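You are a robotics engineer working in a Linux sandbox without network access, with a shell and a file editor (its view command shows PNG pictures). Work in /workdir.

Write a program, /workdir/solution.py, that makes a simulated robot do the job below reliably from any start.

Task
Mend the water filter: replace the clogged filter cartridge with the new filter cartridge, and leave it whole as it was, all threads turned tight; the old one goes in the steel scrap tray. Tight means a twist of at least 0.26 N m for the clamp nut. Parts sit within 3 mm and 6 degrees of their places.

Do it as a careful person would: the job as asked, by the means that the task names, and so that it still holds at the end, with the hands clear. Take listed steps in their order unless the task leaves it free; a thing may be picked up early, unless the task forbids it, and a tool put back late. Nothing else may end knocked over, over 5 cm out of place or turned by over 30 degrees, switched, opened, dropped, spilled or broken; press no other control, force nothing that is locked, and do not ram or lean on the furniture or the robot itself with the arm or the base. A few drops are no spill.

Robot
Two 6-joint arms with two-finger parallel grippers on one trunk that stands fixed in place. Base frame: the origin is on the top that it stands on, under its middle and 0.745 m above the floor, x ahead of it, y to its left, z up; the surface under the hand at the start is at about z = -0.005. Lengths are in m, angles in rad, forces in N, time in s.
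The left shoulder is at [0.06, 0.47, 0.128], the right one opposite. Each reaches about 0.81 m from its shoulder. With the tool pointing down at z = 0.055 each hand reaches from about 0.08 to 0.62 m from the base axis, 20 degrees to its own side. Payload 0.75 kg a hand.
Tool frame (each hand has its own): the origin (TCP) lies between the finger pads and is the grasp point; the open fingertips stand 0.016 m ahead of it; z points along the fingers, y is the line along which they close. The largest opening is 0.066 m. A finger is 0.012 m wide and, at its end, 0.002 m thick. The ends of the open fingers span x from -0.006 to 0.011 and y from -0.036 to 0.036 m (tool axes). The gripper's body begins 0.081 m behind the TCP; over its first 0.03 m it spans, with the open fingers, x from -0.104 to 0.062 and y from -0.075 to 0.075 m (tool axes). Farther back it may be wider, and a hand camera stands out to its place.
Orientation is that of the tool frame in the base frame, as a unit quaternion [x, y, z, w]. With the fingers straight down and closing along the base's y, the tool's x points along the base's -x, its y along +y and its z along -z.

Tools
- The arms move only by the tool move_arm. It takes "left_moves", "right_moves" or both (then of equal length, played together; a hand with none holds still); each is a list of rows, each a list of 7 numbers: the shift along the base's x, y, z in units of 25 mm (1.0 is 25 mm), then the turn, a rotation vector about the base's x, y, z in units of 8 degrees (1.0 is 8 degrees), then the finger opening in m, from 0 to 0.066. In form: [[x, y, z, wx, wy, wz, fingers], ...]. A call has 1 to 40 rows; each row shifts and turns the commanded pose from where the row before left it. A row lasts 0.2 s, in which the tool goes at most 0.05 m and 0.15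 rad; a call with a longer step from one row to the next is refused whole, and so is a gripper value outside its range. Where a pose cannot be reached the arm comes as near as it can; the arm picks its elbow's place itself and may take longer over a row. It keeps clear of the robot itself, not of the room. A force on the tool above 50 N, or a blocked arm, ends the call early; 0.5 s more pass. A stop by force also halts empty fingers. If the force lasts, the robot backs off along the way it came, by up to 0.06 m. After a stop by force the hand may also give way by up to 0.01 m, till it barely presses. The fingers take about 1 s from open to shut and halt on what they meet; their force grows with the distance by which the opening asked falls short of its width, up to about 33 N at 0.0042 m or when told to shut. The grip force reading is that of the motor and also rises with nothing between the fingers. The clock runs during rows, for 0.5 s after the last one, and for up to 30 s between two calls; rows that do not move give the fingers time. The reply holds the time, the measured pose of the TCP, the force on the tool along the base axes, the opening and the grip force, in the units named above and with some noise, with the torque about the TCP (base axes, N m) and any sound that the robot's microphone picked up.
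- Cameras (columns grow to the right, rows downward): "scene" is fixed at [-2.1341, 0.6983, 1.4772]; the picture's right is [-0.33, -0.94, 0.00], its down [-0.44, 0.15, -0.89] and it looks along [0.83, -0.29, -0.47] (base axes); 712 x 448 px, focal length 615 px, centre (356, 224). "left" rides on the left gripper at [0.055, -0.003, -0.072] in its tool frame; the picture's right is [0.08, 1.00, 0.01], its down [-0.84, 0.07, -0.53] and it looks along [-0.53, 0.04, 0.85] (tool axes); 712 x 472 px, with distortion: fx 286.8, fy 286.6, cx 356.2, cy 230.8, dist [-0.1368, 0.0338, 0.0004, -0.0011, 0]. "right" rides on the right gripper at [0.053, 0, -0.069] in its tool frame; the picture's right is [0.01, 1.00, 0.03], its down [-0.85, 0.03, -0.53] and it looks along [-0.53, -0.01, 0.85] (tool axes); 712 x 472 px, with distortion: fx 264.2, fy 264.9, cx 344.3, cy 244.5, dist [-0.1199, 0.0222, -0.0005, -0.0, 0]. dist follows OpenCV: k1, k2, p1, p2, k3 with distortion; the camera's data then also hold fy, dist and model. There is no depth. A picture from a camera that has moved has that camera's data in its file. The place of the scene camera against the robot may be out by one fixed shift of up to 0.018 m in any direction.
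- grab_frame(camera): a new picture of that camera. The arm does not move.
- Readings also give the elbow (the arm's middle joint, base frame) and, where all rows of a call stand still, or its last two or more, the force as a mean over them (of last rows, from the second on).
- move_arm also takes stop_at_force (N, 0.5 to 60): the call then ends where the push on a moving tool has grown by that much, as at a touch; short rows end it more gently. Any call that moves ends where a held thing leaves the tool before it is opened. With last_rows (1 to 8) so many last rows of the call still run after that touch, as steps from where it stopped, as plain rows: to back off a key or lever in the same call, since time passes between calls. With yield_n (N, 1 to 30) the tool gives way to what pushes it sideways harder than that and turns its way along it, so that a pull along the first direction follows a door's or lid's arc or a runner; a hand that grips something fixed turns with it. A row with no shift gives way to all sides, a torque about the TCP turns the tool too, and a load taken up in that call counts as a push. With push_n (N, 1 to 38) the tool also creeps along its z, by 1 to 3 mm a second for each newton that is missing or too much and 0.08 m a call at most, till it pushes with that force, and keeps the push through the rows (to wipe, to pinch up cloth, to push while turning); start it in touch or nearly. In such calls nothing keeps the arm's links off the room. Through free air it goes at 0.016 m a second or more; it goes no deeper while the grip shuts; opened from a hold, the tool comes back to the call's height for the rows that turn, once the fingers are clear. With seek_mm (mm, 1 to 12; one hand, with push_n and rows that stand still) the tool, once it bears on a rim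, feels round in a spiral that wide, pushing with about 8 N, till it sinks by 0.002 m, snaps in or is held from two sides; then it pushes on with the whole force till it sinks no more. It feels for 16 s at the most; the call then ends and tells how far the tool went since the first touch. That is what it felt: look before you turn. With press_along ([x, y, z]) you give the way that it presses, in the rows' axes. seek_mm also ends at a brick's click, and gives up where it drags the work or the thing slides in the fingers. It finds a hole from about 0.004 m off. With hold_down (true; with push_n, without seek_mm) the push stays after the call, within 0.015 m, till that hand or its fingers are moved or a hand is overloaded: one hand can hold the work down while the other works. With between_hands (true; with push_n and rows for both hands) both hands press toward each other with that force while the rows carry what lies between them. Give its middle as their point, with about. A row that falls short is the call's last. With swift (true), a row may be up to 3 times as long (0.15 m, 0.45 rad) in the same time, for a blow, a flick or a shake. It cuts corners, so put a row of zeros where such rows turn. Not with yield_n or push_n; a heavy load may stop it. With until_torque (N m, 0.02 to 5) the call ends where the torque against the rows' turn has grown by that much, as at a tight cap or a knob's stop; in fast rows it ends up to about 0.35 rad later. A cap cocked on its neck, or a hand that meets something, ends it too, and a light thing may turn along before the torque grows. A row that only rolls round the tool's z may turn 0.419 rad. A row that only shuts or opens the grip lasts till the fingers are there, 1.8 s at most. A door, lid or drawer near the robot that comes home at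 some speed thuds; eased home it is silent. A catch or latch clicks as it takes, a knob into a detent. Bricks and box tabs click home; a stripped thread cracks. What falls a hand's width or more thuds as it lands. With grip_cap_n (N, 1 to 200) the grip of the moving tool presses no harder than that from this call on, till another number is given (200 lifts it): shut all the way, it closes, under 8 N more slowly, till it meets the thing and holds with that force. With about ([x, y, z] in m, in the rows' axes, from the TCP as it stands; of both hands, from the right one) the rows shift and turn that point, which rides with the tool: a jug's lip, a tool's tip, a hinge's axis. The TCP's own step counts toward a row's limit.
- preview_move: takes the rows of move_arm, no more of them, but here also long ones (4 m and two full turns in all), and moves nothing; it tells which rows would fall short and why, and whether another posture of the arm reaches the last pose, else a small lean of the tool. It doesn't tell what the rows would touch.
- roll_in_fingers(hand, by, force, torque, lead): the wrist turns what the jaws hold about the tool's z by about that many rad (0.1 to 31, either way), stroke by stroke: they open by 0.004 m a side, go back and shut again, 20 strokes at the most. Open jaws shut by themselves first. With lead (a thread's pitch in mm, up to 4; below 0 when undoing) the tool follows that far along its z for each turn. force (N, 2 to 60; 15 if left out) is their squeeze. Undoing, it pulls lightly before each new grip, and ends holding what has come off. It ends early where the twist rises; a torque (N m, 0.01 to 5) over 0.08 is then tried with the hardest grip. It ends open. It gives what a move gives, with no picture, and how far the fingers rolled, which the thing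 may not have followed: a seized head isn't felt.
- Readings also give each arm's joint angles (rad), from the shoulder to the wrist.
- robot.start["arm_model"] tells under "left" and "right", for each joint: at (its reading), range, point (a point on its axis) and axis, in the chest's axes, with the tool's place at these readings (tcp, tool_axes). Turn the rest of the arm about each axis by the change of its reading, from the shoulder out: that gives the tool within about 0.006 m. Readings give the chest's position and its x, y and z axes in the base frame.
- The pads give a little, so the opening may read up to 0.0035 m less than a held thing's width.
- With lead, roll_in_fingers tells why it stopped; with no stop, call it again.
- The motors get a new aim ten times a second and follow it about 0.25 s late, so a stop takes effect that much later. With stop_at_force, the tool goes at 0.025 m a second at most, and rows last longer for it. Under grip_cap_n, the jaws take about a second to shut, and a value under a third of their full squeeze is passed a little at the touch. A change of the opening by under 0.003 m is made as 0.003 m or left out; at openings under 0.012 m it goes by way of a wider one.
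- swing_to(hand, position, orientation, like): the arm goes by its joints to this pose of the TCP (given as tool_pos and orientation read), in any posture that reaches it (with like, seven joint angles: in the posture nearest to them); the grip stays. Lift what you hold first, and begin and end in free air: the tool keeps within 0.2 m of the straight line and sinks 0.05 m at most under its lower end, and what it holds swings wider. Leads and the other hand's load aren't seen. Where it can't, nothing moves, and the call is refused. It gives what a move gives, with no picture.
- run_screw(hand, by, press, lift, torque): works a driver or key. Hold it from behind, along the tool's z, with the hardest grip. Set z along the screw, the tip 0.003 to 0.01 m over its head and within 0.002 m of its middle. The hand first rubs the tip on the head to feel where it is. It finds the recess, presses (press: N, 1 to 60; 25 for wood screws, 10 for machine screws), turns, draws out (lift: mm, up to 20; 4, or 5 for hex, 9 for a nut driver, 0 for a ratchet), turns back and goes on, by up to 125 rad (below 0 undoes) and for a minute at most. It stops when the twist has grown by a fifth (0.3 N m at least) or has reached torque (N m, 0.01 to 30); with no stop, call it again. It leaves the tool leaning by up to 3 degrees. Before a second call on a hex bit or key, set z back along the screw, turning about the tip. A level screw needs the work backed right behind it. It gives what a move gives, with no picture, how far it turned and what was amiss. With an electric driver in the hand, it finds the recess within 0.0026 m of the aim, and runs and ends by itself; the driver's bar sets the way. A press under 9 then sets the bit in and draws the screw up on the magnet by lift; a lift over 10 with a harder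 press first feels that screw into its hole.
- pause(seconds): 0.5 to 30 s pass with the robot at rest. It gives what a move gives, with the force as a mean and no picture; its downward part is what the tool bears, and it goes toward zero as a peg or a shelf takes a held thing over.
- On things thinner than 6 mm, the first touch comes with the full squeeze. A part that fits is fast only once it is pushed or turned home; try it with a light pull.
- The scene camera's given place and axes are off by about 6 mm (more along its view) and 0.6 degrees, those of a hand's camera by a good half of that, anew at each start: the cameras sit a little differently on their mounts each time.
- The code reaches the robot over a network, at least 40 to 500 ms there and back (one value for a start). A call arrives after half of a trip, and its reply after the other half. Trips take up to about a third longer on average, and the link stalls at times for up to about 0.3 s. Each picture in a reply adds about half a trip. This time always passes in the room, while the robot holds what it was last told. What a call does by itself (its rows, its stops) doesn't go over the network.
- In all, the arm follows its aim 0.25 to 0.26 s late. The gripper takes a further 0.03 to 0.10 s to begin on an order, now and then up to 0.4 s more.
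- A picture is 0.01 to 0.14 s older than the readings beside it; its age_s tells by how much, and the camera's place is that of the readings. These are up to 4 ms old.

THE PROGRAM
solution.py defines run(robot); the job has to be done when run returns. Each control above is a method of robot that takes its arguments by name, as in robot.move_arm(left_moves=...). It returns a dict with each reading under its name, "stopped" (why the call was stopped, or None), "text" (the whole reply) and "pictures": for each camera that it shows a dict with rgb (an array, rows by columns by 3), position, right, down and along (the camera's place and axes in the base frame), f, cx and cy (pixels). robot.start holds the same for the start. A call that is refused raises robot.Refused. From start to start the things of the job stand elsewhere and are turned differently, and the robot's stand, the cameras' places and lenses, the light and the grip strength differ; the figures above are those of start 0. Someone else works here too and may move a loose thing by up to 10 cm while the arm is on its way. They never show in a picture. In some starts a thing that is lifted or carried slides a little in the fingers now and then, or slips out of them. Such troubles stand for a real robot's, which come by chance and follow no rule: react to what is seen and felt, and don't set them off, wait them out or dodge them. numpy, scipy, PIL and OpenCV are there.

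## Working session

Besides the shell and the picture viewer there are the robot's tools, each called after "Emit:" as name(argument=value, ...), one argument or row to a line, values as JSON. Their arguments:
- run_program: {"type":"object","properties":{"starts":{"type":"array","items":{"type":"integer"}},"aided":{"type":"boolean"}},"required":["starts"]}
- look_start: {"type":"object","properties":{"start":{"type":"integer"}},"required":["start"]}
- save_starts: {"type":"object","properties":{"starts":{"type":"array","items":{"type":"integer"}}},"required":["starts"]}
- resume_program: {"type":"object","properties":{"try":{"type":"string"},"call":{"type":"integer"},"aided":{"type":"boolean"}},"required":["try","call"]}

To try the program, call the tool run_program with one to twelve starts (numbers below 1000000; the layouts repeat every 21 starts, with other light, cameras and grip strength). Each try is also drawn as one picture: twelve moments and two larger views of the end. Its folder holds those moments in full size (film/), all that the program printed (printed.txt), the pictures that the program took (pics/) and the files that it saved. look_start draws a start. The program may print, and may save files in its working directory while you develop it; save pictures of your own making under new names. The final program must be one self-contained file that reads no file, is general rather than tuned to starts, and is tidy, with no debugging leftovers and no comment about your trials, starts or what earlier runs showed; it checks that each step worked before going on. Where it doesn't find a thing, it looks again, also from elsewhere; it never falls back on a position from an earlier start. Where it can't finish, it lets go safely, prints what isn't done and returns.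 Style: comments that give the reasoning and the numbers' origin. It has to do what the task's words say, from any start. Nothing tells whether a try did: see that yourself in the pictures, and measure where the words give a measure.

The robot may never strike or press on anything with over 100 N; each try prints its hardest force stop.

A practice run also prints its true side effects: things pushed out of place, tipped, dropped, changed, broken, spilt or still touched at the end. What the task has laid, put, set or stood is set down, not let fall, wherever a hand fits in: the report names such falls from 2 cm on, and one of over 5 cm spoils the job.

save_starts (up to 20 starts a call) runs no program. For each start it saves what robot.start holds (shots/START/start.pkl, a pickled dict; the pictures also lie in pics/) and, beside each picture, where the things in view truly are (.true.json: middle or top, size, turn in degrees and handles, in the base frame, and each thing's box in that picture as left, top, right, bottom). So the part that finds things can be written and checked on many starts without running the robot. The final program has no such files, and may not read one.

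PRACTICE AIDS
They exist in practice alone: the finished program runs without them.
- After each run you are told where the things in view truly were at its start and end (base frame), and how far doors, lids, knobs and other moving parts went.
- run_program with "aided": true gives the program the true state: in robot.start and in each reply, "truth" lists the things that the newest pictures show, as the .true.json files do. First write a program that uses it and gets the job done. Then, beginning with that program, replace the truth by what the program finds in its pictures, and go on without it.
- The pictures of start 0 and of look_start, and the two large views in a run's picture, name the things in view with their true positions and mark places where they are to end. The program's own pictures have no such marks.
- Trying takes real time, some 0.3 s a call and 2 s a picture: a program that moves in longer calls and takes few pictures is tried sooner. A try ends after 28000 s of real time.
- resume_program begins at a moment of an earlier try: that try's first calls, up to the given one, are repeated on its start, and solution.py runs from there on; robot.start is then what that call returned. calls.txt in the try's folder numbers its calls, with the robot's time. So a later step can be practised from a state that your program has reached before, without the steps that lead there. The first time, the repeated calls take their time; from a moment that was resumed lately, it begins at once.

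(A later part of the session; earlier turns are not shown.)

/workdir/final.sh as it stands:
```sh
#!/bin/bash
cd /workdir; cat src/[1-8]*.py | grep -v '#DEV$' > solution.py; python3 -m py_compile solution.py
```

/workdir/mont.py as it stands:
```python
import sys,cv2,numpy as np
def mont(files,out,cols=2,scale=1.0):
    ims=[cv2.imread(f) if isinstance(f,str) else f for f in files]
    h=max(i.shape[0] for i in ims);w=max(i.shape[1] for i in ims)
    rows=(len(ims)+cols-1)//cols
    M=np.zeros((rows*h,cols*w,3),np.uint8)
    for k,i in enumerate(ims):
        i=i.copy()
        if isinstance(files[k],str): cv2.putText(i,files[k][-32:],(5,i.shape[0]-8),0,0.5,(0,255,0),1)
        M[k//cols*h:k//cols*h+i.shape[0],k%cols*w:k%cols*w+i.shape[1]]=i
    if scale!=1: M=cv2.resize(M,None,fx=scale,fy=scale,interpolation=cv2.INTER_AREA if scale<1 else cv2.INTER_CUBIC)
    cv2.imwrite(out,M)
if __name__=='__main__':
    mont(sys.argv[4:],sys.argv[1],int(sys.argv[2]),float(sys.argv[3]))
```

```bash
cd /workdir && grep -E 'MISHAP|NOTSEEN|BUMP|SHORT|STOPPED|TIGHT' runs/027*/log.txt | cut -c10-150 | head -40; grep -h -E '(spot|NOTSEEN) scrap tray' runs/027*/log.txt | awk '{printf "%s ", $7}'; echo; rm -rf src_027; cp -r src src_027; ./final.sh; cp solution.py final_v5.py; wc -l solution.py; awk 'length>120' solution.py; grep -n -i -E 'DEV|log\(|show\(|truth|open\(|pickle|traceback|\btrial|earlier run|start [0-9]' solution.py; python3 -m pyflakes solution.py 2>&1 | head; sed -n 1,270p solution.py
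```

```text
start161/log.txt:[532 993s v65]   STOPPED left stopped in row 19 (left hand): the torque grew by the amount asked; the commanded pose is now 
start162/log.txt:[578 926s v65]   STOPPED left stopped in row 3 (left hand): the torque grew by the amount asked; the commanded pose is now t
start163/log.txt:[562 993s v65]   STOPPED left stopped in row 20 (left hand): the torque grew by the amount asked; the commanded pose is now 
start164/log.txt:[561 1096s v69]   STOPPED left stopped in row 31 (left hand): the torque grew by the amount asked; the commanded pose is now
start165/log.txt:[515 840s v65]   STOPPED left stopped in row 21 (left hand): the torque grew by the amount asked; the commanded pose is now 
start165/log.txt:[525 856s v65]   SHORT left [-1.4  3.2  2.3] [-2.3491 -0.4834 -6.9622] [ 1.8 -5.   0.9]
start166/log.txt:[647 1041s v70]   STOPPED left stopped in row 25 (left hand): the torque grew by the amount asked; the commanded pose is now
start167/log.txt:[245 482s v43]   TIGHT [0.  0.  0.  0.  0.  0.3 0.4 0.4 0.4 0.5 3.5]
start167/log.txt:[541 1033s v65]   STOPPED left stopped in row 23 (left hand): the torque grew by the amount asked; the commanded pose is now
start168/log.txt:[589 1008s v69]   STOPPED left stopped in row 6 (left hand): the torque grew by the amount asked; the commanded pose is now 
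start169/log.txt:[247 424s v41]   NOTSEEN clogged cartridge 0.06 [ 90.8 -80.4  -3.3] moved [ 0.1 -0.2 -1.5] tilt 2.0 UNSURE centre [ 90.3 -79
start169/log.txt:[622 1007s v70]   STOPPED left stopped in row 19 (left hand): the torque grew by the amount asked; the commanded pose is now
start170/log.txt:[542 978s v66]   STOPPED left stopped in row 35 (left hand): the torque grew by the amount asked; the commanded pose is now 
start301/log.txt:[255 468s v43]   TIGHT [0.  0.  0.  0.  0.  0.  0.4 0.5 0.5 0.5 3.1]
start301/log.txt:[614 1073s v70]   STOPPED left stopped in row 25 (left hand): the torque grew by the amount asked; the commanded pose is now
start301/log.txt:[629 1098s v70]   SHORT left [-0.3  0.1  1. ] [-2.7509  0.3238 -6.1253] [-1.2  3.8 -3. ]
start322/log.txt:[610 1046s v69]   STOPPED left stopped in row 27 (left hand): the torque grew by the amount asked; the commanded pose is now
start322/log.txt:[628 1074s v69]   SHORT left [-0.6  1.   2.7] [-3.2904 -0.1327 -7.4922] [ 1.9 -3.6  0.2]
0.86 0.65 0.98 0.95 0.98 0.99 0.98 0.98 0.98 0.98 0.96 0.98 0.9 0.88 0.95 0.98 1.0 1.0 0.98 0.98 0.93 0.97 0.96 0.98 
1854 solution.py
329:        return np.diff(np.log(self.colours(self.project(points)) + 8), axis=2)
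333:        soft = np.log(cv2.GaussianBlur(self.rgb.astype(np.float32), (0, 0), 1.4) + 8)
448:        def misses(trial):
450:                                   for (view, points, edge, normals, _), pose in zip(matches, poses(trial))])
python3.13: No module named pyflakes
"""Mend the water filter: put the new cartridge in place of the clogged one, which goes in the scrap tray.

The filter is a stack on a tie rod: cartridge, baffle disc, bowl, sealing collar and clamp nut.
One hand undoes the nut, stands the parts on bare table, and threads them back on over the new
cartridge. The other hand helps where the first does not reach, and in righting what has toppled.

The bores have only half a millimetre of play, while the arms' readings are off by several. So
things are found by fitting their known outlines to the hand cameras' pictures, and the arms are
first calibrated on the fixed housing. Each thing is looked at before it is taken, in the fingers,
and after it is let go; all heights at which a part comes to rest are found by touch.

Lengths are in m and angles in rad, unless a comment says otherwise. Poses are 4x4 frames.
"""
import collections
import contextlib
import functools
import itertools

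import cv2
import numpy as np
from scipy.spatial.transform import Rotation

MM = 0.001
DEG = np.pi / 180
DOWN = np.array([0.0, 0.0, -1.0])
inv = np.linalg.inv
norm = np.linalg.norm


class Mishap(Exception):
    """A step did not work; it is worth looking afresh and trying it again."""


class OutOfReach(Mishap):
    """A hand did not get to where it was sent."""


class Trouble(Exception):
    """The job cannot go on."""


# ----------------------------------------------------------------- geometry

def rotation(vector):
    return cv2.Rodrigues(np.array(vector, float))[0]


def rotation_vector(matrix):
    return Rotation.from_matrix(matrix).as_rotvec()


def frame(position=(0, 0, 0), turn=(0, 0, 0), scale=1.0):
    """A 4x4 frame from a place, a rotation vector and a scale (one, or one per axis)."""
    result = np.eye(4)
    result[:3, :3] = rotation(turn) * scale
    result[:3, 3] = position
    return result


def carry(pose, points):
    return np.asarray(points) @ pose[:3, :3].T + pose[:3, 3]


def gap(to, start):
    """Shift and turn (base axes) that lead from one pose to another."""
    return np.r_[to[:3, 3] - start[:3, 3], rotation_vector(to[:3, :3] @ start[:3, :3].T)]


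def stepped(pose, step):
    """The pose after a shift and, if given, a turn about its own origin (base axes)."""
    result = pose.copy()
    result[:3, 3] += step[:3]
    if len(step) > 3:
        result[:3, :3] = rotation(step[3:]) @ pose[:3, :3]
    return result


def unit(vectors):
    return vectors / (norm(vectors, axis=-1, keepdims=True) + 1e-12)


def wrapped(angle):
    return (angle + np.pi) % (2 * np.pi) - np.pi


def tool_pose(position, yaw, pitch=0.0):
    """Fingers down. The camera looks toward the heading yaw; pitch raises its gaze."""
    return frame(position, (0, 0, yaw)) @ frame(turn=(0, np.pi - pitch, 0))


def heading(pose):
    return np.arctan2(-pose[0, 1], pose[1, 1])


def above(pose, height):
    return stepped(pose, (0, 0, height))


def tilt(pose):
    """The angle between a frame's z and the upright."""
    return np.arctan2(norm(pose[:2, 2]), pose[2, 2])


def grid(xs, ys, z):
    x, y = np.meshgrid(xs, ys, indexing='ij')
    return np.stack([x, y, np.full_like(x, z)], -1)


# ------------------------------------------------------------------- shapes

class Drum:
    """A cylinder round z, given in mm. `shows` names its edges that are clear in a picture: t and f
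    the outline of its top and foot, s that of its sides, r the whole rim of an end that is in view."""

    def __init__(self, radius, foot, top, shows='tfs', at=(0, 0), solid=True):
        self.radius, self.foot, self.top = radius * MM, foot * MM, top * MM
        self.at, self.shows, self.solid = np.r_[at, 0] * MM, shows, solid
        angles = np.linspace(0, 2 * np.pi, int(16 + 2 * radius), endpoint=False)
        self.out = np.c_[np.cos(angles), np.sin(angles), 0 * angles]
        self.rims = [np.c_[self.at + self.out * self.radius + (0, 0, z), np.cross((0, 0, 1), self.out)]
                     for z in (self.foot, self.top)]
        self.corners = np.vstack(self.rims)[:, :3]

    def outline(self, eye):
        """Rows of point and direction of the edges seen from the eye."""
        eye = eye - self.at
        near = self.out @ eye > self.radius
        rows = [rim[((near != in_view) & (letter in self.shows)) | (in_view and 'r' in self.shows)]
                for rim, letter, in_view in zip(self.rims, 'ft', (eye[2] < self.foot, eye[2] > self.top))]
        distance = norm(eye[:2])
        if 's' in self.shows and distance > 1.5 * self.radius:
            rise = np.outer(np.arange(self.foot + 2 * MM, self.top - MM, 3 * MM), (0, 0, 1, 0, 0, 0))
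            for side in (-1, 1):
                angle = np.arctan2(eye[1], eye[0]) + side * np.arccos(self.radius / distance)
                x, y = self.at[:2] + self.radius * np.array([np.cos(angle), np.sin(angle)])
                rows.append(rise + (x, y, 0, 0, 0, 1))
        return np.vstack(rows)

    def hides(self, points, eye, margin):
        """Which points have this drum between them and the eye."""
        ray = eye - points + 1e-9
        ends = (np.array([[self.foot + 0.2 * MM], [self.top - 0.2 * MM]]) - points[:, 2]) / ray[:, 2]
        first, last = np.maximum(ends.min(0), 0), np.minimum(ends.max(0), 1)
        start, ray = (points - self.at)[:, :2], ray[:, :2]
        nearest = np.clip(-(start * ray).sum(1) / (ray * ray).sum(1), first, last)
        return (last > first) & (norm(start + nearest[:, None] * ray, axis=1) < self.radius + margin)


class Block:
    """A box with rounded edges, given in mm. Its foot lies in shadow and is not used."""
    solid = False

    def __init__(self, low, high, rounding):
        self.rounding = rounding * MM
        self.ends = {-1: np.array(low) * MM + self.rounding, 1: np.array(high) * MM - self.rounding}
        self.corners = np.array(np.meshgrid(*zip(low, high))).reshape(3, -1).T * MM

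    def outline(self, eye):
        rows = []
        for axis, along in enumerate(np.eye(3)):
            i, j = (axis + 1) % 3, (axis + 2) % 3
            steps = np.arange(self.ends[-1][axis] + 2 * MM, self.ends[1][axis] - 2 * MM, 4 * MM)
            for si, sj in ((-1, -1), (-1, 1), (1, -1), (1, 1)):
                corner, out = np.zeros(3), np.zeros(3)
                corner[[i, j]], out[[i, j]] = (self.ends[si][i], self.ends[sj][j]), (si, sj)
                facing = (eye - corner) * out > 0
                if facing[i] != facing[j] and out[2] >= 0:
                    side = unit(np.cross(along, eye - corner))
                    points = corner + side * np.sign(side @ out) * self.rounding + np.outer(steps, along)
                    rows.append(np.c_[points, np.tile(along, (len(steps), 1))])
        return np.vstack(rows)


class Rim:
    """The straight stretches of an open box's rim, given in mm."""
    solid = False

    def __init__(self, length, width, height):
        top = np.array([(1, 1, 2), (-1, 1, 2), (-1, -1, 2), (1, -1, 2)]) * (length, width, height) * MM / 2
        self.corners = np.vstack([top, top * (1, 1, 0)])
        self.rows = np.array([np.r_[corner + share * side, unit(side)]
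                              for corner, side in zip(top, np.roll(top, 1, axis=0) - top)
                              for share in np.linspace(0.15, 0.85, 16)])

    def outline(self, eye):
        return self.rows


class Shape:
    """A rigid thing made of such pieces."""

    def __init__(self, *pieces):
        self.pieces = pieces

    def outline(self, eye):
        rows = []
        for piece in self.pieces:
            edges = piece.outline(eye)
            rows.append(edges[~self.hides(edges[:, :3], eye, 0.3 * MM, piece)])
        return np.vstack(rows)

    def hides(self, points, eye, margin, but=None):
        hidden = np.zeros(len(points), bool)
        for piece in self.pieces:
            if piece.solid and piece is not but and len(points):
                hidden |= piece.hides(points, eye, margin)
        return hidden


class Fingers:
    """The straight outline edges of both fingers in the tool frame: tip, back and outer front.
    The figures (mm; y counts from the pad) were measured in the hand cameras' pictures."""
    EDGES = (((0, -0.1, 15.9), (6.8, -0.1, 15.9), 12),
             ((-2.2, 0.1, 14.2), (-21.8, 5.6, -40), 25),
             ((8.55, 2.43, 14.7), (16.6, 19.6, -25), 25))
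    HULL = ((-2, 0, 16), (8.5, 0, 16), (8.5, 2, 16), (-29, 8, -60), (17, 20, -25), (17, 4, -25),
            (30, 6, -42), (30, 28, -42), (32, 7, -62), (32, 30, -62))

    def __init__(self, opening):
        self.opening = opening

    def placed(self, points, side):
        return (np.array(points) * MM + (0, self.opening / 2, 0)) * (1, side, 1)

    def outline(self, eye):
        rows = []
        for side in (-1, 1):
            for start, end, count in self.EDGES:
                start, end = self.placed((start, end), side)
                rows.append(np.c_[np.linspace(start, end, count), np.tile(unit(end - start), (count, 1))])
        return np.vstack(rows)


def bore(radius, foot, top):
    return Drum(radius, foot, top, 'r', solid=False)


# The filter's shapes at their middle size, measured in hand camera pictures. All of them
# share one scale, which is fitted anew each time. The housing's frame lies on its top face,
# on the axis of the tie rod; a loose thing's frame lies in the middle of its foot.
HOUSING_HEIGHT = 46 * MM
ROD_LENGTH = 102 * MM
HOUSING = Shape(Block((-60, -55, -46), (140, 55, 0), 4),
                Drum(17.6, 0, 12, 't', (95.3, -21.9)),        # gauge
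                Drum(8.2, 0, 7.4, 't', (80, 32)),             # blue and red hose fittings
                Drum(8.2, 0, 7.4, 't', (115.2, 32)),
                Drum(5, 7.4, 24, '', (80, 32)),
                Drum(5, 7.4, 24, '', (115.2, 32)),
                Drum(34.5, 0, 6, 'r', solid=False),           # ring round the bowl's foot
                Drum(4, 0, 101, ''))                          # tie rod
WHOLE = Shape(*HOUSING.pieces, Drum(30, 3, 76, ''), Drum(14, 77, 90), Drum(18.3, 99, 111), bore(4.2, 91, 111))
CARTRIDGE = Shape(Drum(22, 0, 5, 'rtf'), Drum(21.3, 5, 50, 's'), Drum(22, 50, 55, 'rtf'), bore(4.5, 0, 55))
BAFFLE = Shape(Drum(21, 0, 5, 'tf'), Drum(12, 5, 16, 'rts'), bore(4.5, 0, 16))
BOWL = Shape(Drum(29, 0, 77, 'rtfs', solid=False), Drum(29, 72, 77, 'f', solid=False), bore(4.5, 72, 77),
             Drum(28.5, 0, 77, ''))
COLLAR = Shape(Drum(14, 0, 13), bore(4.5, 0, 13))
NUT = Shape(Drum(11, 0, 8, 'fs'), Drum(18.3, 8, 20), bore(4.2, 0, 20))
TRAY = Shape(Rim(131, 110, 30))                               # each of its sides may be 7 % off
PALM = Shape(Block((-114, -85, -91), (72, 85, -81), 0))       # of a gripper, in the tool frame, and 10 mm round it


# ------------------------------------------------------------------- seeing

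class View:
    """One picture of a hand camera, with the arm's readings at that moment."""

    def __init__(self, arm, picture):
        self.arm, self.reading, self.joints, self.opening = arm, arm.reading, arm.joints, arm.opening
        self.rgb = cv2.GaussianBlur(np.array(picture['rgb'], np.uint8), (0, 0), 0.6)
        self.focal = np.array([picture['f'], picture.get('fy', picture['f'])])
```

```bash
cd /workdir && cat src/50_survey.py | grep -v '#DEV$'
```

```text
# ------------------------------------------------------- the filter's housing

class Housing:
    """The filter's housing is bolted down, so it also serves to calibrate the arms."""

    def __init__(self, values):
        self.values = np.array(values, float)        # x, y, z, yaw, scale
        self.sightings = []                          # view, shape, its place in the housing's frame

    @staticmethod
    def placed(values):
        return frame(values[:3], (0, 0, values[3]), values[4])

    @property
    def pose(self):
        return self.placed(self.values)

    @property
    def scale(self):
        return self.values[4]

    @property
    def table(self):
        return self.values[2] - HOUSING_HEIGHT * self.scale

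    def match(self, view, reach):
        """The whole filter's pose in the camera frame, when the camera's place is only roughly known."""
        guesses = [self.placed(self.values + (0, 0, lift, turn * DEG, 0))
                   for turn in range(-9, 10, 3) for lift in (-0.015, 0, 0.015)]
        pose = inv(view.camera()) @ next(view.slide(WHOLE, guesses, reach), [self.pose])[-1]
        result = fit([(view, WHOLE)], lambda v: [pose @ frame(v[:3], v[3:])], np.zeros(6),
                     [0.02] * 3 + [0.08] * 3, (8, 6, 4, 3, 2))
        good = result.support[0] if result.count[0] > 150 else 0
        return good, pose @ frame(result.values[:3], result.values[3:])

    @classmethod
    def find(cls, views):
        """Try each blue patch of about the housing's size, either way round."""
        cell = 2 * MM
        xs, ys = np.arange(-0.05, 0.55, cell), np.arange(-0.5, 0.5, cell)
        best = 0.6, None
        for view in views:
            pixels = view.project(grid(xs, ys, HOUSING_HEIGHT))
            red, green, blue = np.moveaxis(cv2.blur(view.colours(pixels), (3, 3)), -1, 0)
            patch = (view.shows(pixels) & (np.maximum(blue, green) > 1.15 * red + 2)).astype(np.uint8)
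            patch = cv2.morphologyEx(patch, cv2.MORPH_OPEN, np.ones((3, 3)))
            for contour in cv2.findContours(patch, cv2.RETR_EXTERNAL, cv2.CHAIN_APPROX_SIMPLE)[0]:
                corners = cv2.boxPoints(cv2.minAreaRect(contour))[:, ::-1] * cell + (xs[0], ys[0])
                short, long = sorted((corners[1] - corners[0], corners[2] - corners[1]), key=norm)
                if not (0.16 < norm(long) < 0.27 and 0.08 < norm(short) < 0.16):
                    continue
                for way in (unit(long), -unit(long)):
                    # The rod stands 40 mm from the middle of the top.
                    guess = cls([*(corners.mean(0) - 0.04 * way), HOUSING_HEIGHT, np.arctan2(way[1], way[0]), 1])
                    support, pose = guess.match(view, 30)
                    if support > best[0]:
                        pose = view.camera() @ pose
                        best = support, cls([*pose[:3, 3], np.arctan2(pose[1, 0], pose[0, 0]), 1])
            if best[0] > 0.8:
                break
        if best[1] is None:
            return None
        # The round parts match either way round, so let all pictures vote on which end has the gauge.
        return max((best[1], cls(best[1].values + (0, 0, 0, np.pi, 0))),
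                   key=lambda housing: sum(housing.match(view, 50)[0] for view in views))

    def add_views(self, views):
        """Calibrate with those pictures that show the filter whole."""
        matches = [(view, *self.match(view, 50)) for view in views]
        matches = [(view, pose) for view, support, pose in matches if support > 0.7]
        self.sightings += [(view, WHOLE, np.eye(4)) for view, _ in matches]
        self.calibrate([pose for _, pose in matches])

    def calibrate(self, newest=()):
        """Fit the housing's place and size and the arms' errors to all sightings at once; `newest` are
        the poses at which the last of them matched. The fingers' outlines hold each camera's seat."""
        views = list(dict.fromkeys(view for view, _, _ in self.sightings))
        arms = list(dict.fromkeys(view.arm for view in views))
        hands = [view for arm in arms for view in [v for v in views if v.arm is arm][:4]]

        def poses(values):
            errors = dict(zip(arms, np.split(values[5:], len(arms))))
            seen = {view: inv(view.camera(errors[view.arm])) @ self.placed(values) for view in views}
            return ([inv(view.arm.mount(errors[view.arm])) for view in hands]
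                    + [seen[view] @ place for view, _, place in self.sightings])

        start = np.concatenate([self.values] + [arm.errors for arm in arms])
        guesses = poses(start)[:-len(newest)] + newest if newest else None
        result = fit([(view, Fingers(view.opening)) for view in hands] + [entry[:2] for entry in self.sightings],
                     poses, start, np.r_[0.05, 0.05, 0.05, 0.2, 0.1, np.tile(Arm.ERROR_SPREAD, len(arms))],
                     (3, 3, 2, 2), np.r_[self.values, 0 * start[5:]], guesses)
        self.values = result.values[:5]
        for arm, errors in zip(arms, np.split(result.values[5:], len(arms))):
            arm.errors = errors


def find_mount(arm, views):
    """Fit the camera's seat on the hand to the fingers' outlines."""
    def poses(values):
        return [inv(arm.mount(np.r_[arm.errors[:10], values]))] * len(views)

    sightings = [(view, Fingers(view.opening)) for view in views]
    result = fit(sightings, poses, arm.errors[10:], Arm.ERROR_SPREAD[10:], (25, 18, 12, 8, 5, 3, 2))
    arm.errors[10:] = result.values
    for view in views:
        view.block_fingers()


def find_table_looks(arm, views):
    """The table has the commonest tint that a camera sees in front of the robot, greys apart."""
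    samples = []
    for view in views:
        pixels = view.project(grid(np.arange(0.05, 0.45, 0.01), np.arange(-0.35, 0.35, 0.01), 0))
        column, row = pixels[view.shows(pixels)].astype(int).T
        samples.append(view.looks()[0][row, column])
    samples = np.vstack(samples)
    depth = norm(samples[:, :2], axis=1)
    usual = np.median(samples[depth > np.median(depth)], axis=0)
    for _ in range(3):
        usual = np.median(samples[norm((samples - usual)[:, :2], axis=1) < 0.15], axis=0)
    arm.table_looks = usual
```

Emit:
run_program(
  starts=[171,172,173,174,343,197,177,178,179,180,181,182],
)

```text
start 171: the program ran to its end; ended at 1129 s after 584 calls; force stops 0; side effects: none; picture: runs/028_start171/film.png
truly, at the start (base frame, m): filter cartridge middle [0.087, 0.089, 0.018], turned 171.0 degrees; baffle disc middle [0.172, 0.167, 0.1], turned -95.0 degrees; filter bowl middle [0.172, 0.167, 0.075], turned -95.0 degrees; clamp nut middle [0.172, 0.167, 0.139], turned 38.0 degrees; clogged filter cartridge middle [0.172, 0.167, 0.064], turned -95.0 degrees; steel scrap tray top [0.024, -0.263, -0.005], turned -77.0 degrees; leaflet middle [0.381, -0.394, 0.133], turned -90.0 degrees; lotion bottle middle [0.141, -0.673, 0.081], turned -44.0 degrees
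truly, at the end (base frame, m): filter cartridge middle [0.171, 0.166, 0.064], turned -68.0 degrees; baffle disc middle [0.172, 0.166, 0.1], turned -81.0 degrees; filter bowl middle [0.171, 0.166, 0.075], turned -95.0 degrees; clamp nut middle [0.172, 0.167, 0.137], turned -102.0 degrees; clogged filter cartridge middle [0.024, -0.269, 0.022], turned 70.0 degrees; steel scrap tray top [0.025, -0.263, -0.005], turned -77.0 degrees; leaflet middle [0.381, -0.394, 0.133], turned -90.0 degrees; steel scrap tray middle [0.025, -0.263, 0.006], turned -77.0 degrees
The filter is mended; the clamp nut bore a twist of 0.61 N m.

start 172: the program ran to its end; ended at 1056 s after 622 calls; force stops 0; side effects: none; picture: runs/028_start172/film.png
truly, at the start (base frame, m): filter cartridge middle [0.061, -0.086, 0.027], turned 165.0 degrees; filter bowl middle [0.105, 0.233, 0.087], turned -88.0 degrees; clamp nut middle [0.105, 0.233, 0.151], turned -88.0 degrees; clogged filter cartridge middle [0.105, 0.233, 0.075], turned -88.0 degrees; steel scrap tray top [0.137, -0.274, 0.003], turned -86.0 degrees; leaflet middle [0.372, -0.361, 0.141], turned -85.0 degrees; steel scrap tray middle [0.137, -0.274, 0.014], turned -86.0 degrees
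truly, at the end (base frame, m): filter cartridge middle [0.106, 0.233, 0.075], turned -150.0 degrees; baffle disc middle [0.105, 0.233, 0.112], turned -90.0 degrees; filter bowl middle [0.106, 0.233, 0.087], turned -90.0 degrees; clamp nut middle [0.105, 0.233, 0.151], turned 127.0 degrees; clogged filter cartridge middle [0.141, -0.265, 0.031], turned 15.0 degrees; steel scrap tray top [0.137, -0.274, 0.003], turned -86.0 degrees; leaflet middle [0.372, -0.361, 0.141], turned -85.0 degrees; steel scrap tray middle [0.137, -0.274, 0.014], turned -86.0 degrees
The filter is mended; the clamp nut bore a twist of 0.69 N m.

start 173: the program ran to its end; ended at 1123 s after 630 calls; force stops 0; side effects: none; picture: runs/028_start173/film.png
truly, at the start (base frame, m): filter cartridge middle [0.321, -0.048, 0.024], turned -39.0 degrees; baffle disc middle [0.171, 0.075, 0.102], turned -88.0 degrees; filter bowl middle [0.171, 0.075, 0.078], turned -88.0 degrees; sealing collar middle [0.171, 0.075, 0.121], turned -88.0 degrees; clamp nut middle [0.171, 0.075, 0.137], turned -88.0 degrees; clogged filter cartridge middle [0.171, 0.075, 0.068], turned -88.0 degrees; steel scrap tray top [0.114, -0.178, 0.002], turned -56.0 degrees; steel scrap tray middle [0.114, -0.178, 0.014], turned -56.0 degrees; rose wax refill middle [0.616, -0.07, 0.051], turned 110.0 degrees
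truly, at the end (base frame, m): filter cartridge middle [0.172, 0.075, 0.068], turned -84.0 degrees; baffle disc middle [0.171, 0.075, 0.102], turned -87.0 degrees; filter bowl middle [0.171, 0.076, 0.078], turned -88.0 degrees; sealing collar middle [0.171, 0.076, 0.121], turned -88.0 degrees; clamp nut middle [0.171, 0.075, 0.137], turned 179.0 degrees; clogged filter cartridge middle [0.114, -0.18, 0.028], turned -43.0 degrees; steel scrap tray top [0.114, -0.178, 0.002], turned -56.0 degrees; steel scrap tray middle [0.114, -0.178, 0.014], turned -56.0 degrees; leaflet middle [0.511, -0.475, 0.135], turned -81.0 degrees
The filter is mended; the clamp nut bore a twist of 0.58 N m.

start 174: the program ran to its end; ended at 930 s after 587 calls; force stops 0; side effects: none; picture: runs/028_start174/film.png
truly, at the start (base frame, m): filter cartridge middle [0.103, 0.088, 0.018], turned -17.0 degrees; baffle disc middle [0.209, 0.106, 0.098], turned -92.0 degrees; filter bowl middle [0.209, 0.106, 0.074], turned -92.0 degrees; sealing collar middle [0.209, 0.106, 0.118], turned -92.0 degrees; clamp nut middle [0.209, 0.106, 0.134], turned -92.0 degrees; clogged filter cartridge middle [0.209, 0.106, 0.063], turned -92.0 degrees; steel scrap tray top [0.229, -0.2, -0.005], turned -131.0 degrees; steel scrap tray middle [0.229, -0.2, 0.005], turned -131.0 degrees
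truly, at the end (base frame, m): filter cartridge middle [0.21, 0.107, 0.063], turned -166.0 degrees; baffle disc middle [0.209, 0.106, 0.098], turned -112.0 degrees; filter bowl middle [0.209, 0.106, 0.074], turned -92.0 degrees; sealing collar middle [0.209, 0.106, 0.118], turned -126.0 degrees; clamp nut middle [0.209, 0.106, 0.134], turned -21.0 degrees; clogged filter cartridge middle [0.23, -0.206, 0.022], turned -96.0 degrees; steel scrap tray top [0.229, -0.2, -0.005], turned -131.0 degrees; steel scrap tray middle [0.229, -0.2, 0.005], turned -131.0 degrees; leaflet middle [0.492, -0.425, 0.126], turned -97.0 degrees
The filter is mended; the clamp nut bore a twist of 0.66 N m.

start 343: the program ran to its end; ended at 1037 s after 672 calls; force stops 0; side effects: none; picture: runs/028_start343/film.png
truly, at the start (base frame, m): filter cartridge middle [0.182, -0.17, 0.025], turned 83.0 degrees; baffle disc middle [0.208, 0.102, 0.111], turned -96.0 degrees; filter bowl middle [0.208, 0.102, 0.085], turned -96.0 degrees; sealing collar middle [0.208, 0.102, 0.133], turned -96.0 degrees; clamp nut middle [0.208, 0.102, 0.152], turned 49.0 degrees; clogged filter cartridge middle [0.208, 0.102, 0.074], turned -96.0 degrees; steel scrap tray top [0.216, -0.341, -0.001], turned -110.0 degrees; steel scrap tray middle [0.216, -0.341, 0.009], turned -110.0 degrees; leaflet middle [0.4, -0.498, 0.133], turned -95.0 degrees
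truly, at the end (base frame, m): filter cartridge middle [0.207, 0.102, 0.074], turned 81.0 degrees; baffle disc middle [0.208, 0.101, 0.111], turned -97.0 degrees; filter bowl middle [0.208, 0.101, 0.085], turned -97.0 degrees; sealing collar middle [0.208, 0.101, 0.133], turned -97.0 degrees; clamp nut middle [0.208, 0.102, 0.151], turned -130.0 degrees; clogged filter cartridge middle [0.214, -0.339, 0.028], turned -7.0 degrees; steel scrap tray top [0.216, -0.341, -0.001], turned -110.0 degrees; steel scrap tray middle [0.216, -0.341, 0.009], turned -110.0 degrees; leaflet middle [0.4, -0.498, 0.133], turned -95.0 degrees
The filter is mended; the clamp nut bore a twist of 0.68 N m.

start 197: the program ran to its end; ended at 1005 s after 615 calls; force stops 0; side effects: none; picture: runs/028_start197/film.png
truly, at the start (base frame, m): filter cartridge middle [0.182, -0.064, 0.025], turned 60.0 degrees; baffle disc middle [0.122, 0.112, 0.103], turned -83.0 degrees; filter bowl middle [0.122, 0.112, 0.079], turned -83.0 degrees; clamp nut middle [0.122, 0.112, 0.139], turned 26.0 degrees; clogged filter cartridge middle [0.122, 0.112, 0.069], turned -83.0 degrees; steel scrap tray top [0.054, -0.173, 0.002], turned -72.0 degrees; leaflet middle [0.442, -0.362, 0.136], turned -103.0 degrees; cream tube middle [0.23, -0.292, 0.083], turned 136.0 degrees
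truly, at the end (base frame, m): filter cartridge middle [0.122, 0.112, 0.069], turned 45.0 degrees; baffle disc middle [0.122, 0.112, 0.103], turned -76.0 degrees; filter bowl middle [0.121, 0.112, 0.079], turned -78.0 degrees; clamp nut middle [0.122, 0.112, 0.138], turned -139.0 degrees; clogged filter cartridge middle [0.055, -0.173, 0.029], turned 9.0 degrees; steel scrap tray top [0.054, -0.173, 0.002], turned -72.0 degrees; cream tube middle [0.23, -0.292, 0.083], turned 136.0 degrees; leaflet middle [0.442, -0.362, 0.136], turned -103.0 degrees; steel scrap tray middle [0.054, -0.173, 0.014], turned -72.0 degrees
The filter is mended; the clamp nut bore a twist of 0.53 N m.

start 177: the program ran to its end; ended at 925 s after 572 calls; force stops 0; side effects: none; picture: runs/028_start177/film.png
truly, at the start (base frame, m): filter cartridge middle [0.234, -0.2, 0.017], turned -97.0 degrees; baffle disc middle [0.261, 0.074, 0.093], turned -87.0 degrees; filter bowl middle [0.261, 0.074, 0.07], turned -87.0 degrees; sealing collar middle [0.261, 0.074, 0.112], turned -87.0 degrees; clamp nut middle [0.261, 0.074, 0.129], turned 62.0 degrees; clogged filter cartridge middle [0.261, 0.074, 0.06], turned -87.0 degrees; steel scrap tray top [0.216, -0.419, -0.004], turned -68.0 degrees; steel scrap tray middle [0.216, -0.419, 0.006], turned -68.0 degrees; leaflet middle [0.578, -0.372, 0.115], turned -96.0 degrees
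truly, at the end (base frame, m): filter cartridge middle [0.261, 0.074, 0.06], turned -97.0 degrees; baffle disc middle [0.261, 0.075, 0.093], turned -90.0 degrees; filter bowl middle [0.261, 0.074, 0.07], turned -86.0 degrees; sealing collar middle [0.26, 0.074, 0.112], turned -79.0 degrees; clamp nut middle [0.261, 0.074, 0.127], turned 64.0 degrees; clogged filter cartridge middle [0.212, -0.418, 0.021], turned -100.0 degrees; steel scrap tray top [0.216, -0.419, -0.004], turned -68.0 degrees; steel scrap tray middle [0.216, -0.419, 0.006], turned -68.0 degrees
The filter is mended; the clamp nut bore a twist of 0.60 N m.

start 178: the program ran to its end; ended at 938 s after 586 calls; force stops 0; side effects: none; picture: runs/028_start178/film.png
truly, at the start (base frame, m): filter cartridge middle [0.096, -0.022, 0.022], turned -119.0 degrees; baffle disc middle [0.261, 0.079, 0.102], turned -91.0 degrees; filter bowl middle [0.261, 0.079, 0.078], turned -91.0 degrees; sealing collar middle [0.261, 0.079, 0.122], turned -91.0 degrees; clamp nut middle [0.261, 0.079, 0.139], turned 87.0 degrees; clogged filter cartridge middle [0.261, 0.079, 0.067], turned -91.0 degrees; steel scrap tray top [0.213, -0.402, -0.001], turned -80.0 degrees; steel scrap tray middle [0.213, -0.402, 0.01], turned -80.0 degrees
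truly, at the end (base frame, m): filter cartridge middle [0.262, 0.078, 0.067], turned -134.0 degrees; baffle disc middle [0.261, 0.079, 0.102], turned -114.0 degrees; filter bowl middle [0.261, 0.078, 0.078], turned -97.0 degrees; sealing collar middle [0.261, 0.078, 0.122], turned -91.0 degrees; clamp nut middle [0.261, 0.079, 0.138], turned -151.0 degrees; clogged filter cartridge middle [0.213, -0.399, 0.026], turned -107.0 degrees; steel scrap tray top [0.213, -0.402, -0.001], turned -80.0 degrees; steel scrap tray middle [0.213, -0.402, 0.01], turned -80.0 degrees
The filter is mended; the clamp nut bore a twist of 0.62 N m.

start 179: the program ran to its end; ended at 1062 s after 593 calls; force stops 0; side effects: none; picture: runs/028_start179/film.png
truly, at the start (base frame, m): filter cartridge middle [0.122, 0.027, 0.022], turned 82.0 degrees; baffle disc middle [0.23, 0.121, 0.104], turned -97.0 degrees; filter bowl middle [0.23, 0.121, 0.079], turned -97.0 degrees; sealing collar middle [0.23, 0.121, 0.124], turned -97.0 degrees; clamp nut middle [0.23, 0.121, 0.14], turned -96.0 degrees; clogged filter cartridge middle [0.23, 0.121, 0.068], turned -97.0 degrees; washing-up liquid middle [0.383, 0.263, 0.107], turned 6.0 degrees; leaflet middle [0.399, -0.475, 0.125], turned -105.0 degrees; lotion tube middle [0.31, -0.071, 0.055], turned -156.0 degrees
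truly, at the end (base frame, m): filter cartridge middle [0.23, 0.121, 0.068], turned 103.0 degrees; baffle disc middle [0.229, 0.121, 0.104], turned -100.0 degrees; filter bowl middle [0.23, 0.121, 0.079], turned -97.0 degrees; sealing collar middle [0.229, 0.122, 0.124], turned -156.0 degrees; clamp nut middle [0.23, 0.121, 0.14], turned -168.0 degrees; clogged filter cartridge middle [0.124, -0.155, 0.027], turned 128.0 degrees; steel scrap tray top [0.123, -0.153, -0.001], turned 99.0 degrees; washing-up liquid middle [0.383, 0.263, 0.107], turned 6.0 degrees; leaflet middle [0.399, -0.475, 0.125], turned -105.0 degrees; lotion tube middle [0.31, -0.071, 0.055], turned -156.0 degrees; steel scrap tray middle [0.123, -0.153, 0.011], turned 99.0 degrees
The filter is mended; the clamp nut bore a twist of 0.63 N m.

start 180: the program ran to its end; ended at 927 s after 556 calls; force stops 0; side effects: none; picture: runs/028_start180/film.png
truly, at the start (base frame, m): filter cartridge middle [0.254, 0.124, 0.018], turned 31.0 degrees; baffle disc middle [0.156, 0.119, 0.101], turned -83.0 degrees; filter bowl middle [0.156, 0.119, 0.076], turned -83.0 degrees; sealing collar middle [0.156, 0.119, 0.122], turned -83.0 degrees; clamp nut middle [0.156, 0.119, 0.14], turned 135.0 degrees; clogged filter cartridge middle [0.156, 0.119, 0.065], turned -83.0 degrees; leaflet middle [0.485, -0.366, 0.114], turned -91.0 degrees; steel scrap tray middle [0.116, -0.291, 0.006], turned -50.0 degrees
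truly, at the end (base frame, m): filter cartridge middle [0.156, 0.119, 0.065], turned 16.0 degrees; baffle disc middle [0.155, 0.119, 0.101], turned -83.0 degrees; filter bowl middle [0.157, 0.119, 0.076], turned -83.0 degrees; sealing collar middle [0.156, 0.119, 0.122], turned -83.0 degrees; clamp nut middle [0.156, 0.119, 0.139], turned 85.0 degrees; clogged filter cartridge middle [0.114, -0.295, 0.023], turned -8.0 degrees; steel scrap tray top [0.116, -0.29, -0.005], turned -50.0 degrees; steel scrap tray middle [0.116, -0.29, 0.006], turned -50.0 degrees; leaflet middle [0.485, -0.366, 0.114], turned -91.0 degrees
The filter is mended; the clamp nut bore a twist of 0.59 N m.

start 181: the program ran to its end; ended at 1113 s after 638 calls; force stops 0; side effects: none; picture: runs/028_start181/film.png
truly, at the start (base frame, m): filter cartridge middle [0.182, -0.095, 0.02], turned -47.0 degrees; baffle disc middle [0.249, 0.089, 0.104], turned -92.0 degrees; filter bowl middle [0.249, 0.089, 0.079], turned -92.0 degrees; sealing collar middle [0.249, 0.089, 0.125], turned -92.0 degrees; clamp nut middle [0.249, 0.089, 0.143], turned 163.0 degrees; clogged filter cartridge middle [0.249, 0.089, 0.068], turned -92.0 degrees; steel scrap tray top [0.321, -0.213, -0.004], turned -19.0 degrees; steel scrap tray middle [0.321, -0.213, 0.006], turned -19.0 degrees
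truly, at the end (base frame, m): filter cartridge middle [0.25, 0.089, 0.068], turned 177.0 degrees; baffle disc middle [0.249, 0.09, 0.104], turned -103.0 degrees; filter bowl middle [0.249, 0.088, 0.079], turned -92.0 degrees; sealing collar middle [0.249, 0.09, 0.125], turned -92.0 degrees; clamp nut middle [0.249, 0.089, 0.142], turned 115.0 degrees; clogged filter cartridge middle [0.32, -0.214, 0.024], turned 55.0 degrees; steel scrap tray top [0.321, -0.213, -0.004], turned -19.0 degrees; steel scrap tray middle [0.321, -0.213, 0.006], turned -19.0 degrees; leaflet middle [0.537, -0.397, 0.116], turned -90.0 degrees
The filter is mended; the clamp nut bore a twist of 0.57 N m.

start 182: the program ran to its end; ended at 976 s after 568 calls; force stops 0; side effects: none; picture: runs/028_start182/film.png
truly, at the start (base frame, m): filter cartridge middle [0.24, 0.075, 0.023], turned -50.0 degrees; baffle disc middle [0.125, 0.18, 0.105], turned -84.0 degrees; filter bowl middle [0.125, 0.18, 0.08], turned -84.0 degrees; sealing collar middle [0.125, 0.18, 0.126], turned -84.0 degrees; clamp nut middle [0.125, 0.18, 0.145], turned 173.0 degrees; clogged filter cartridge middle [0.125, 0.18, 0.069], turned -84.0 degrees; steel scrap tray top [0.058, -0.194, -0.001], turned -92.0 degrees; leaflet middle [0.46, -0.278, 0.12], turned -76.0 degrees
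truly, at the end (base frame, m): filter cartridge middle [0.125, 0.179, 0.069], turned -93.0 degrees; baffle disc middle [0.125, 0.179, 0.105], turned -98.0 degrees; filter bowl middle [0.125, 0.179, 0.08], turned -86.0 degrees; sealing collar middle [0.125, 0.18, 0.126], turned -96.0 degrees; clamp nut middle [0.125, 0.18, 0.142], turned -103.0 degrees; clogged filter cartridge middle [0.06, -0.197, 0.027], turned -12.0 degrees; steel scrap tray top [0.058, -0.193, -0.001], turned -92.0 degrees; leaflet middle [0.46, -0.278, 0.12], turned -76.0 degrees; steel scrap tray middle [0.058, -0.193, 0.009], turned -92.0 degrees
The filter is mended; the clamp nut bore a twist of 0.57 N m.
```

```bash
cd /workdir && cmp solution.py final_v5.py && cmp solution.py runs/028_start171/solution.py && echo same; tail -3 runs/028_start171/calls.txt; for r in runs/028*; do echo -n "$r $(ls $r/pics/*.png | wc -l); "; done; echo; for r in runs/02[67]*; do echo -n "${r:14} $(ls $r/pics/*.png | wc -l)/$(grep -c MISHAP $r/log.txt); "; done; python3 - <<'EOF'
import glob,cv2
from mont import mont
ims=[]
for r in sorted(glob.glob('runs/028*')):
    f=sorted(glob.glob(r+'/film/*.png'))
    if not ims: print([x.split('/')[-1] for x in f])
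    f=[x for x in f if 'right' not in x and 'left' not in x]
    im=cv2.imread(f[11]); h,w=im.shape[:2]; im=cv2.resize(im[int(.42*h):int(.82*h),int(.28*w):int(.72*w)],(600,340),interpolation=cv2.INTER_CUBIC)
    ims.append(cv2.putText(im,r[14:],(5,25),0,.8,(0,255,255),2))
mont(ims,'v/a.png',3,0.85)
EOF
```

```text
same
582 1121.1 s move_arm
583 1123.7 s move_arm
584 1128.4 s move_arm
runs/028_start171 73; runs/028_start172 79; runs/028_start173 75; runs/028_start174 75; runs/028_start177 74; runs/028_start178 72; runs/028_start179 82; runs/028_start180 70; runs/028_start181 82; runs/028_start182 76; runs/028_start197 72; runs/028_start343 75; 
155 72/0; 156 79/1; 157 70/0; 158 70/0; 159 70/0; 160 83/0; 176 70/0; 196 74/0; 217 72/6; 238 75/0; 259 74/0; 280 77/1; 161 70/0; 162 70/0; 163 70/0; 164 74/0; 165 70/0; 166 75/0; 167 70/0; 168 74/0; 169 75/0; 170 71/0; 301 75/0; 322 74/0; ['00_0s.png', '01_42s.png', '02_83s.png', '03_142s.png', '04_201s.png', '05_281s.png', '06_351s.png', '07_483s.png', '08_666s.png', '09_864s.png', '10_964s.png', '11_1129s.png']
```

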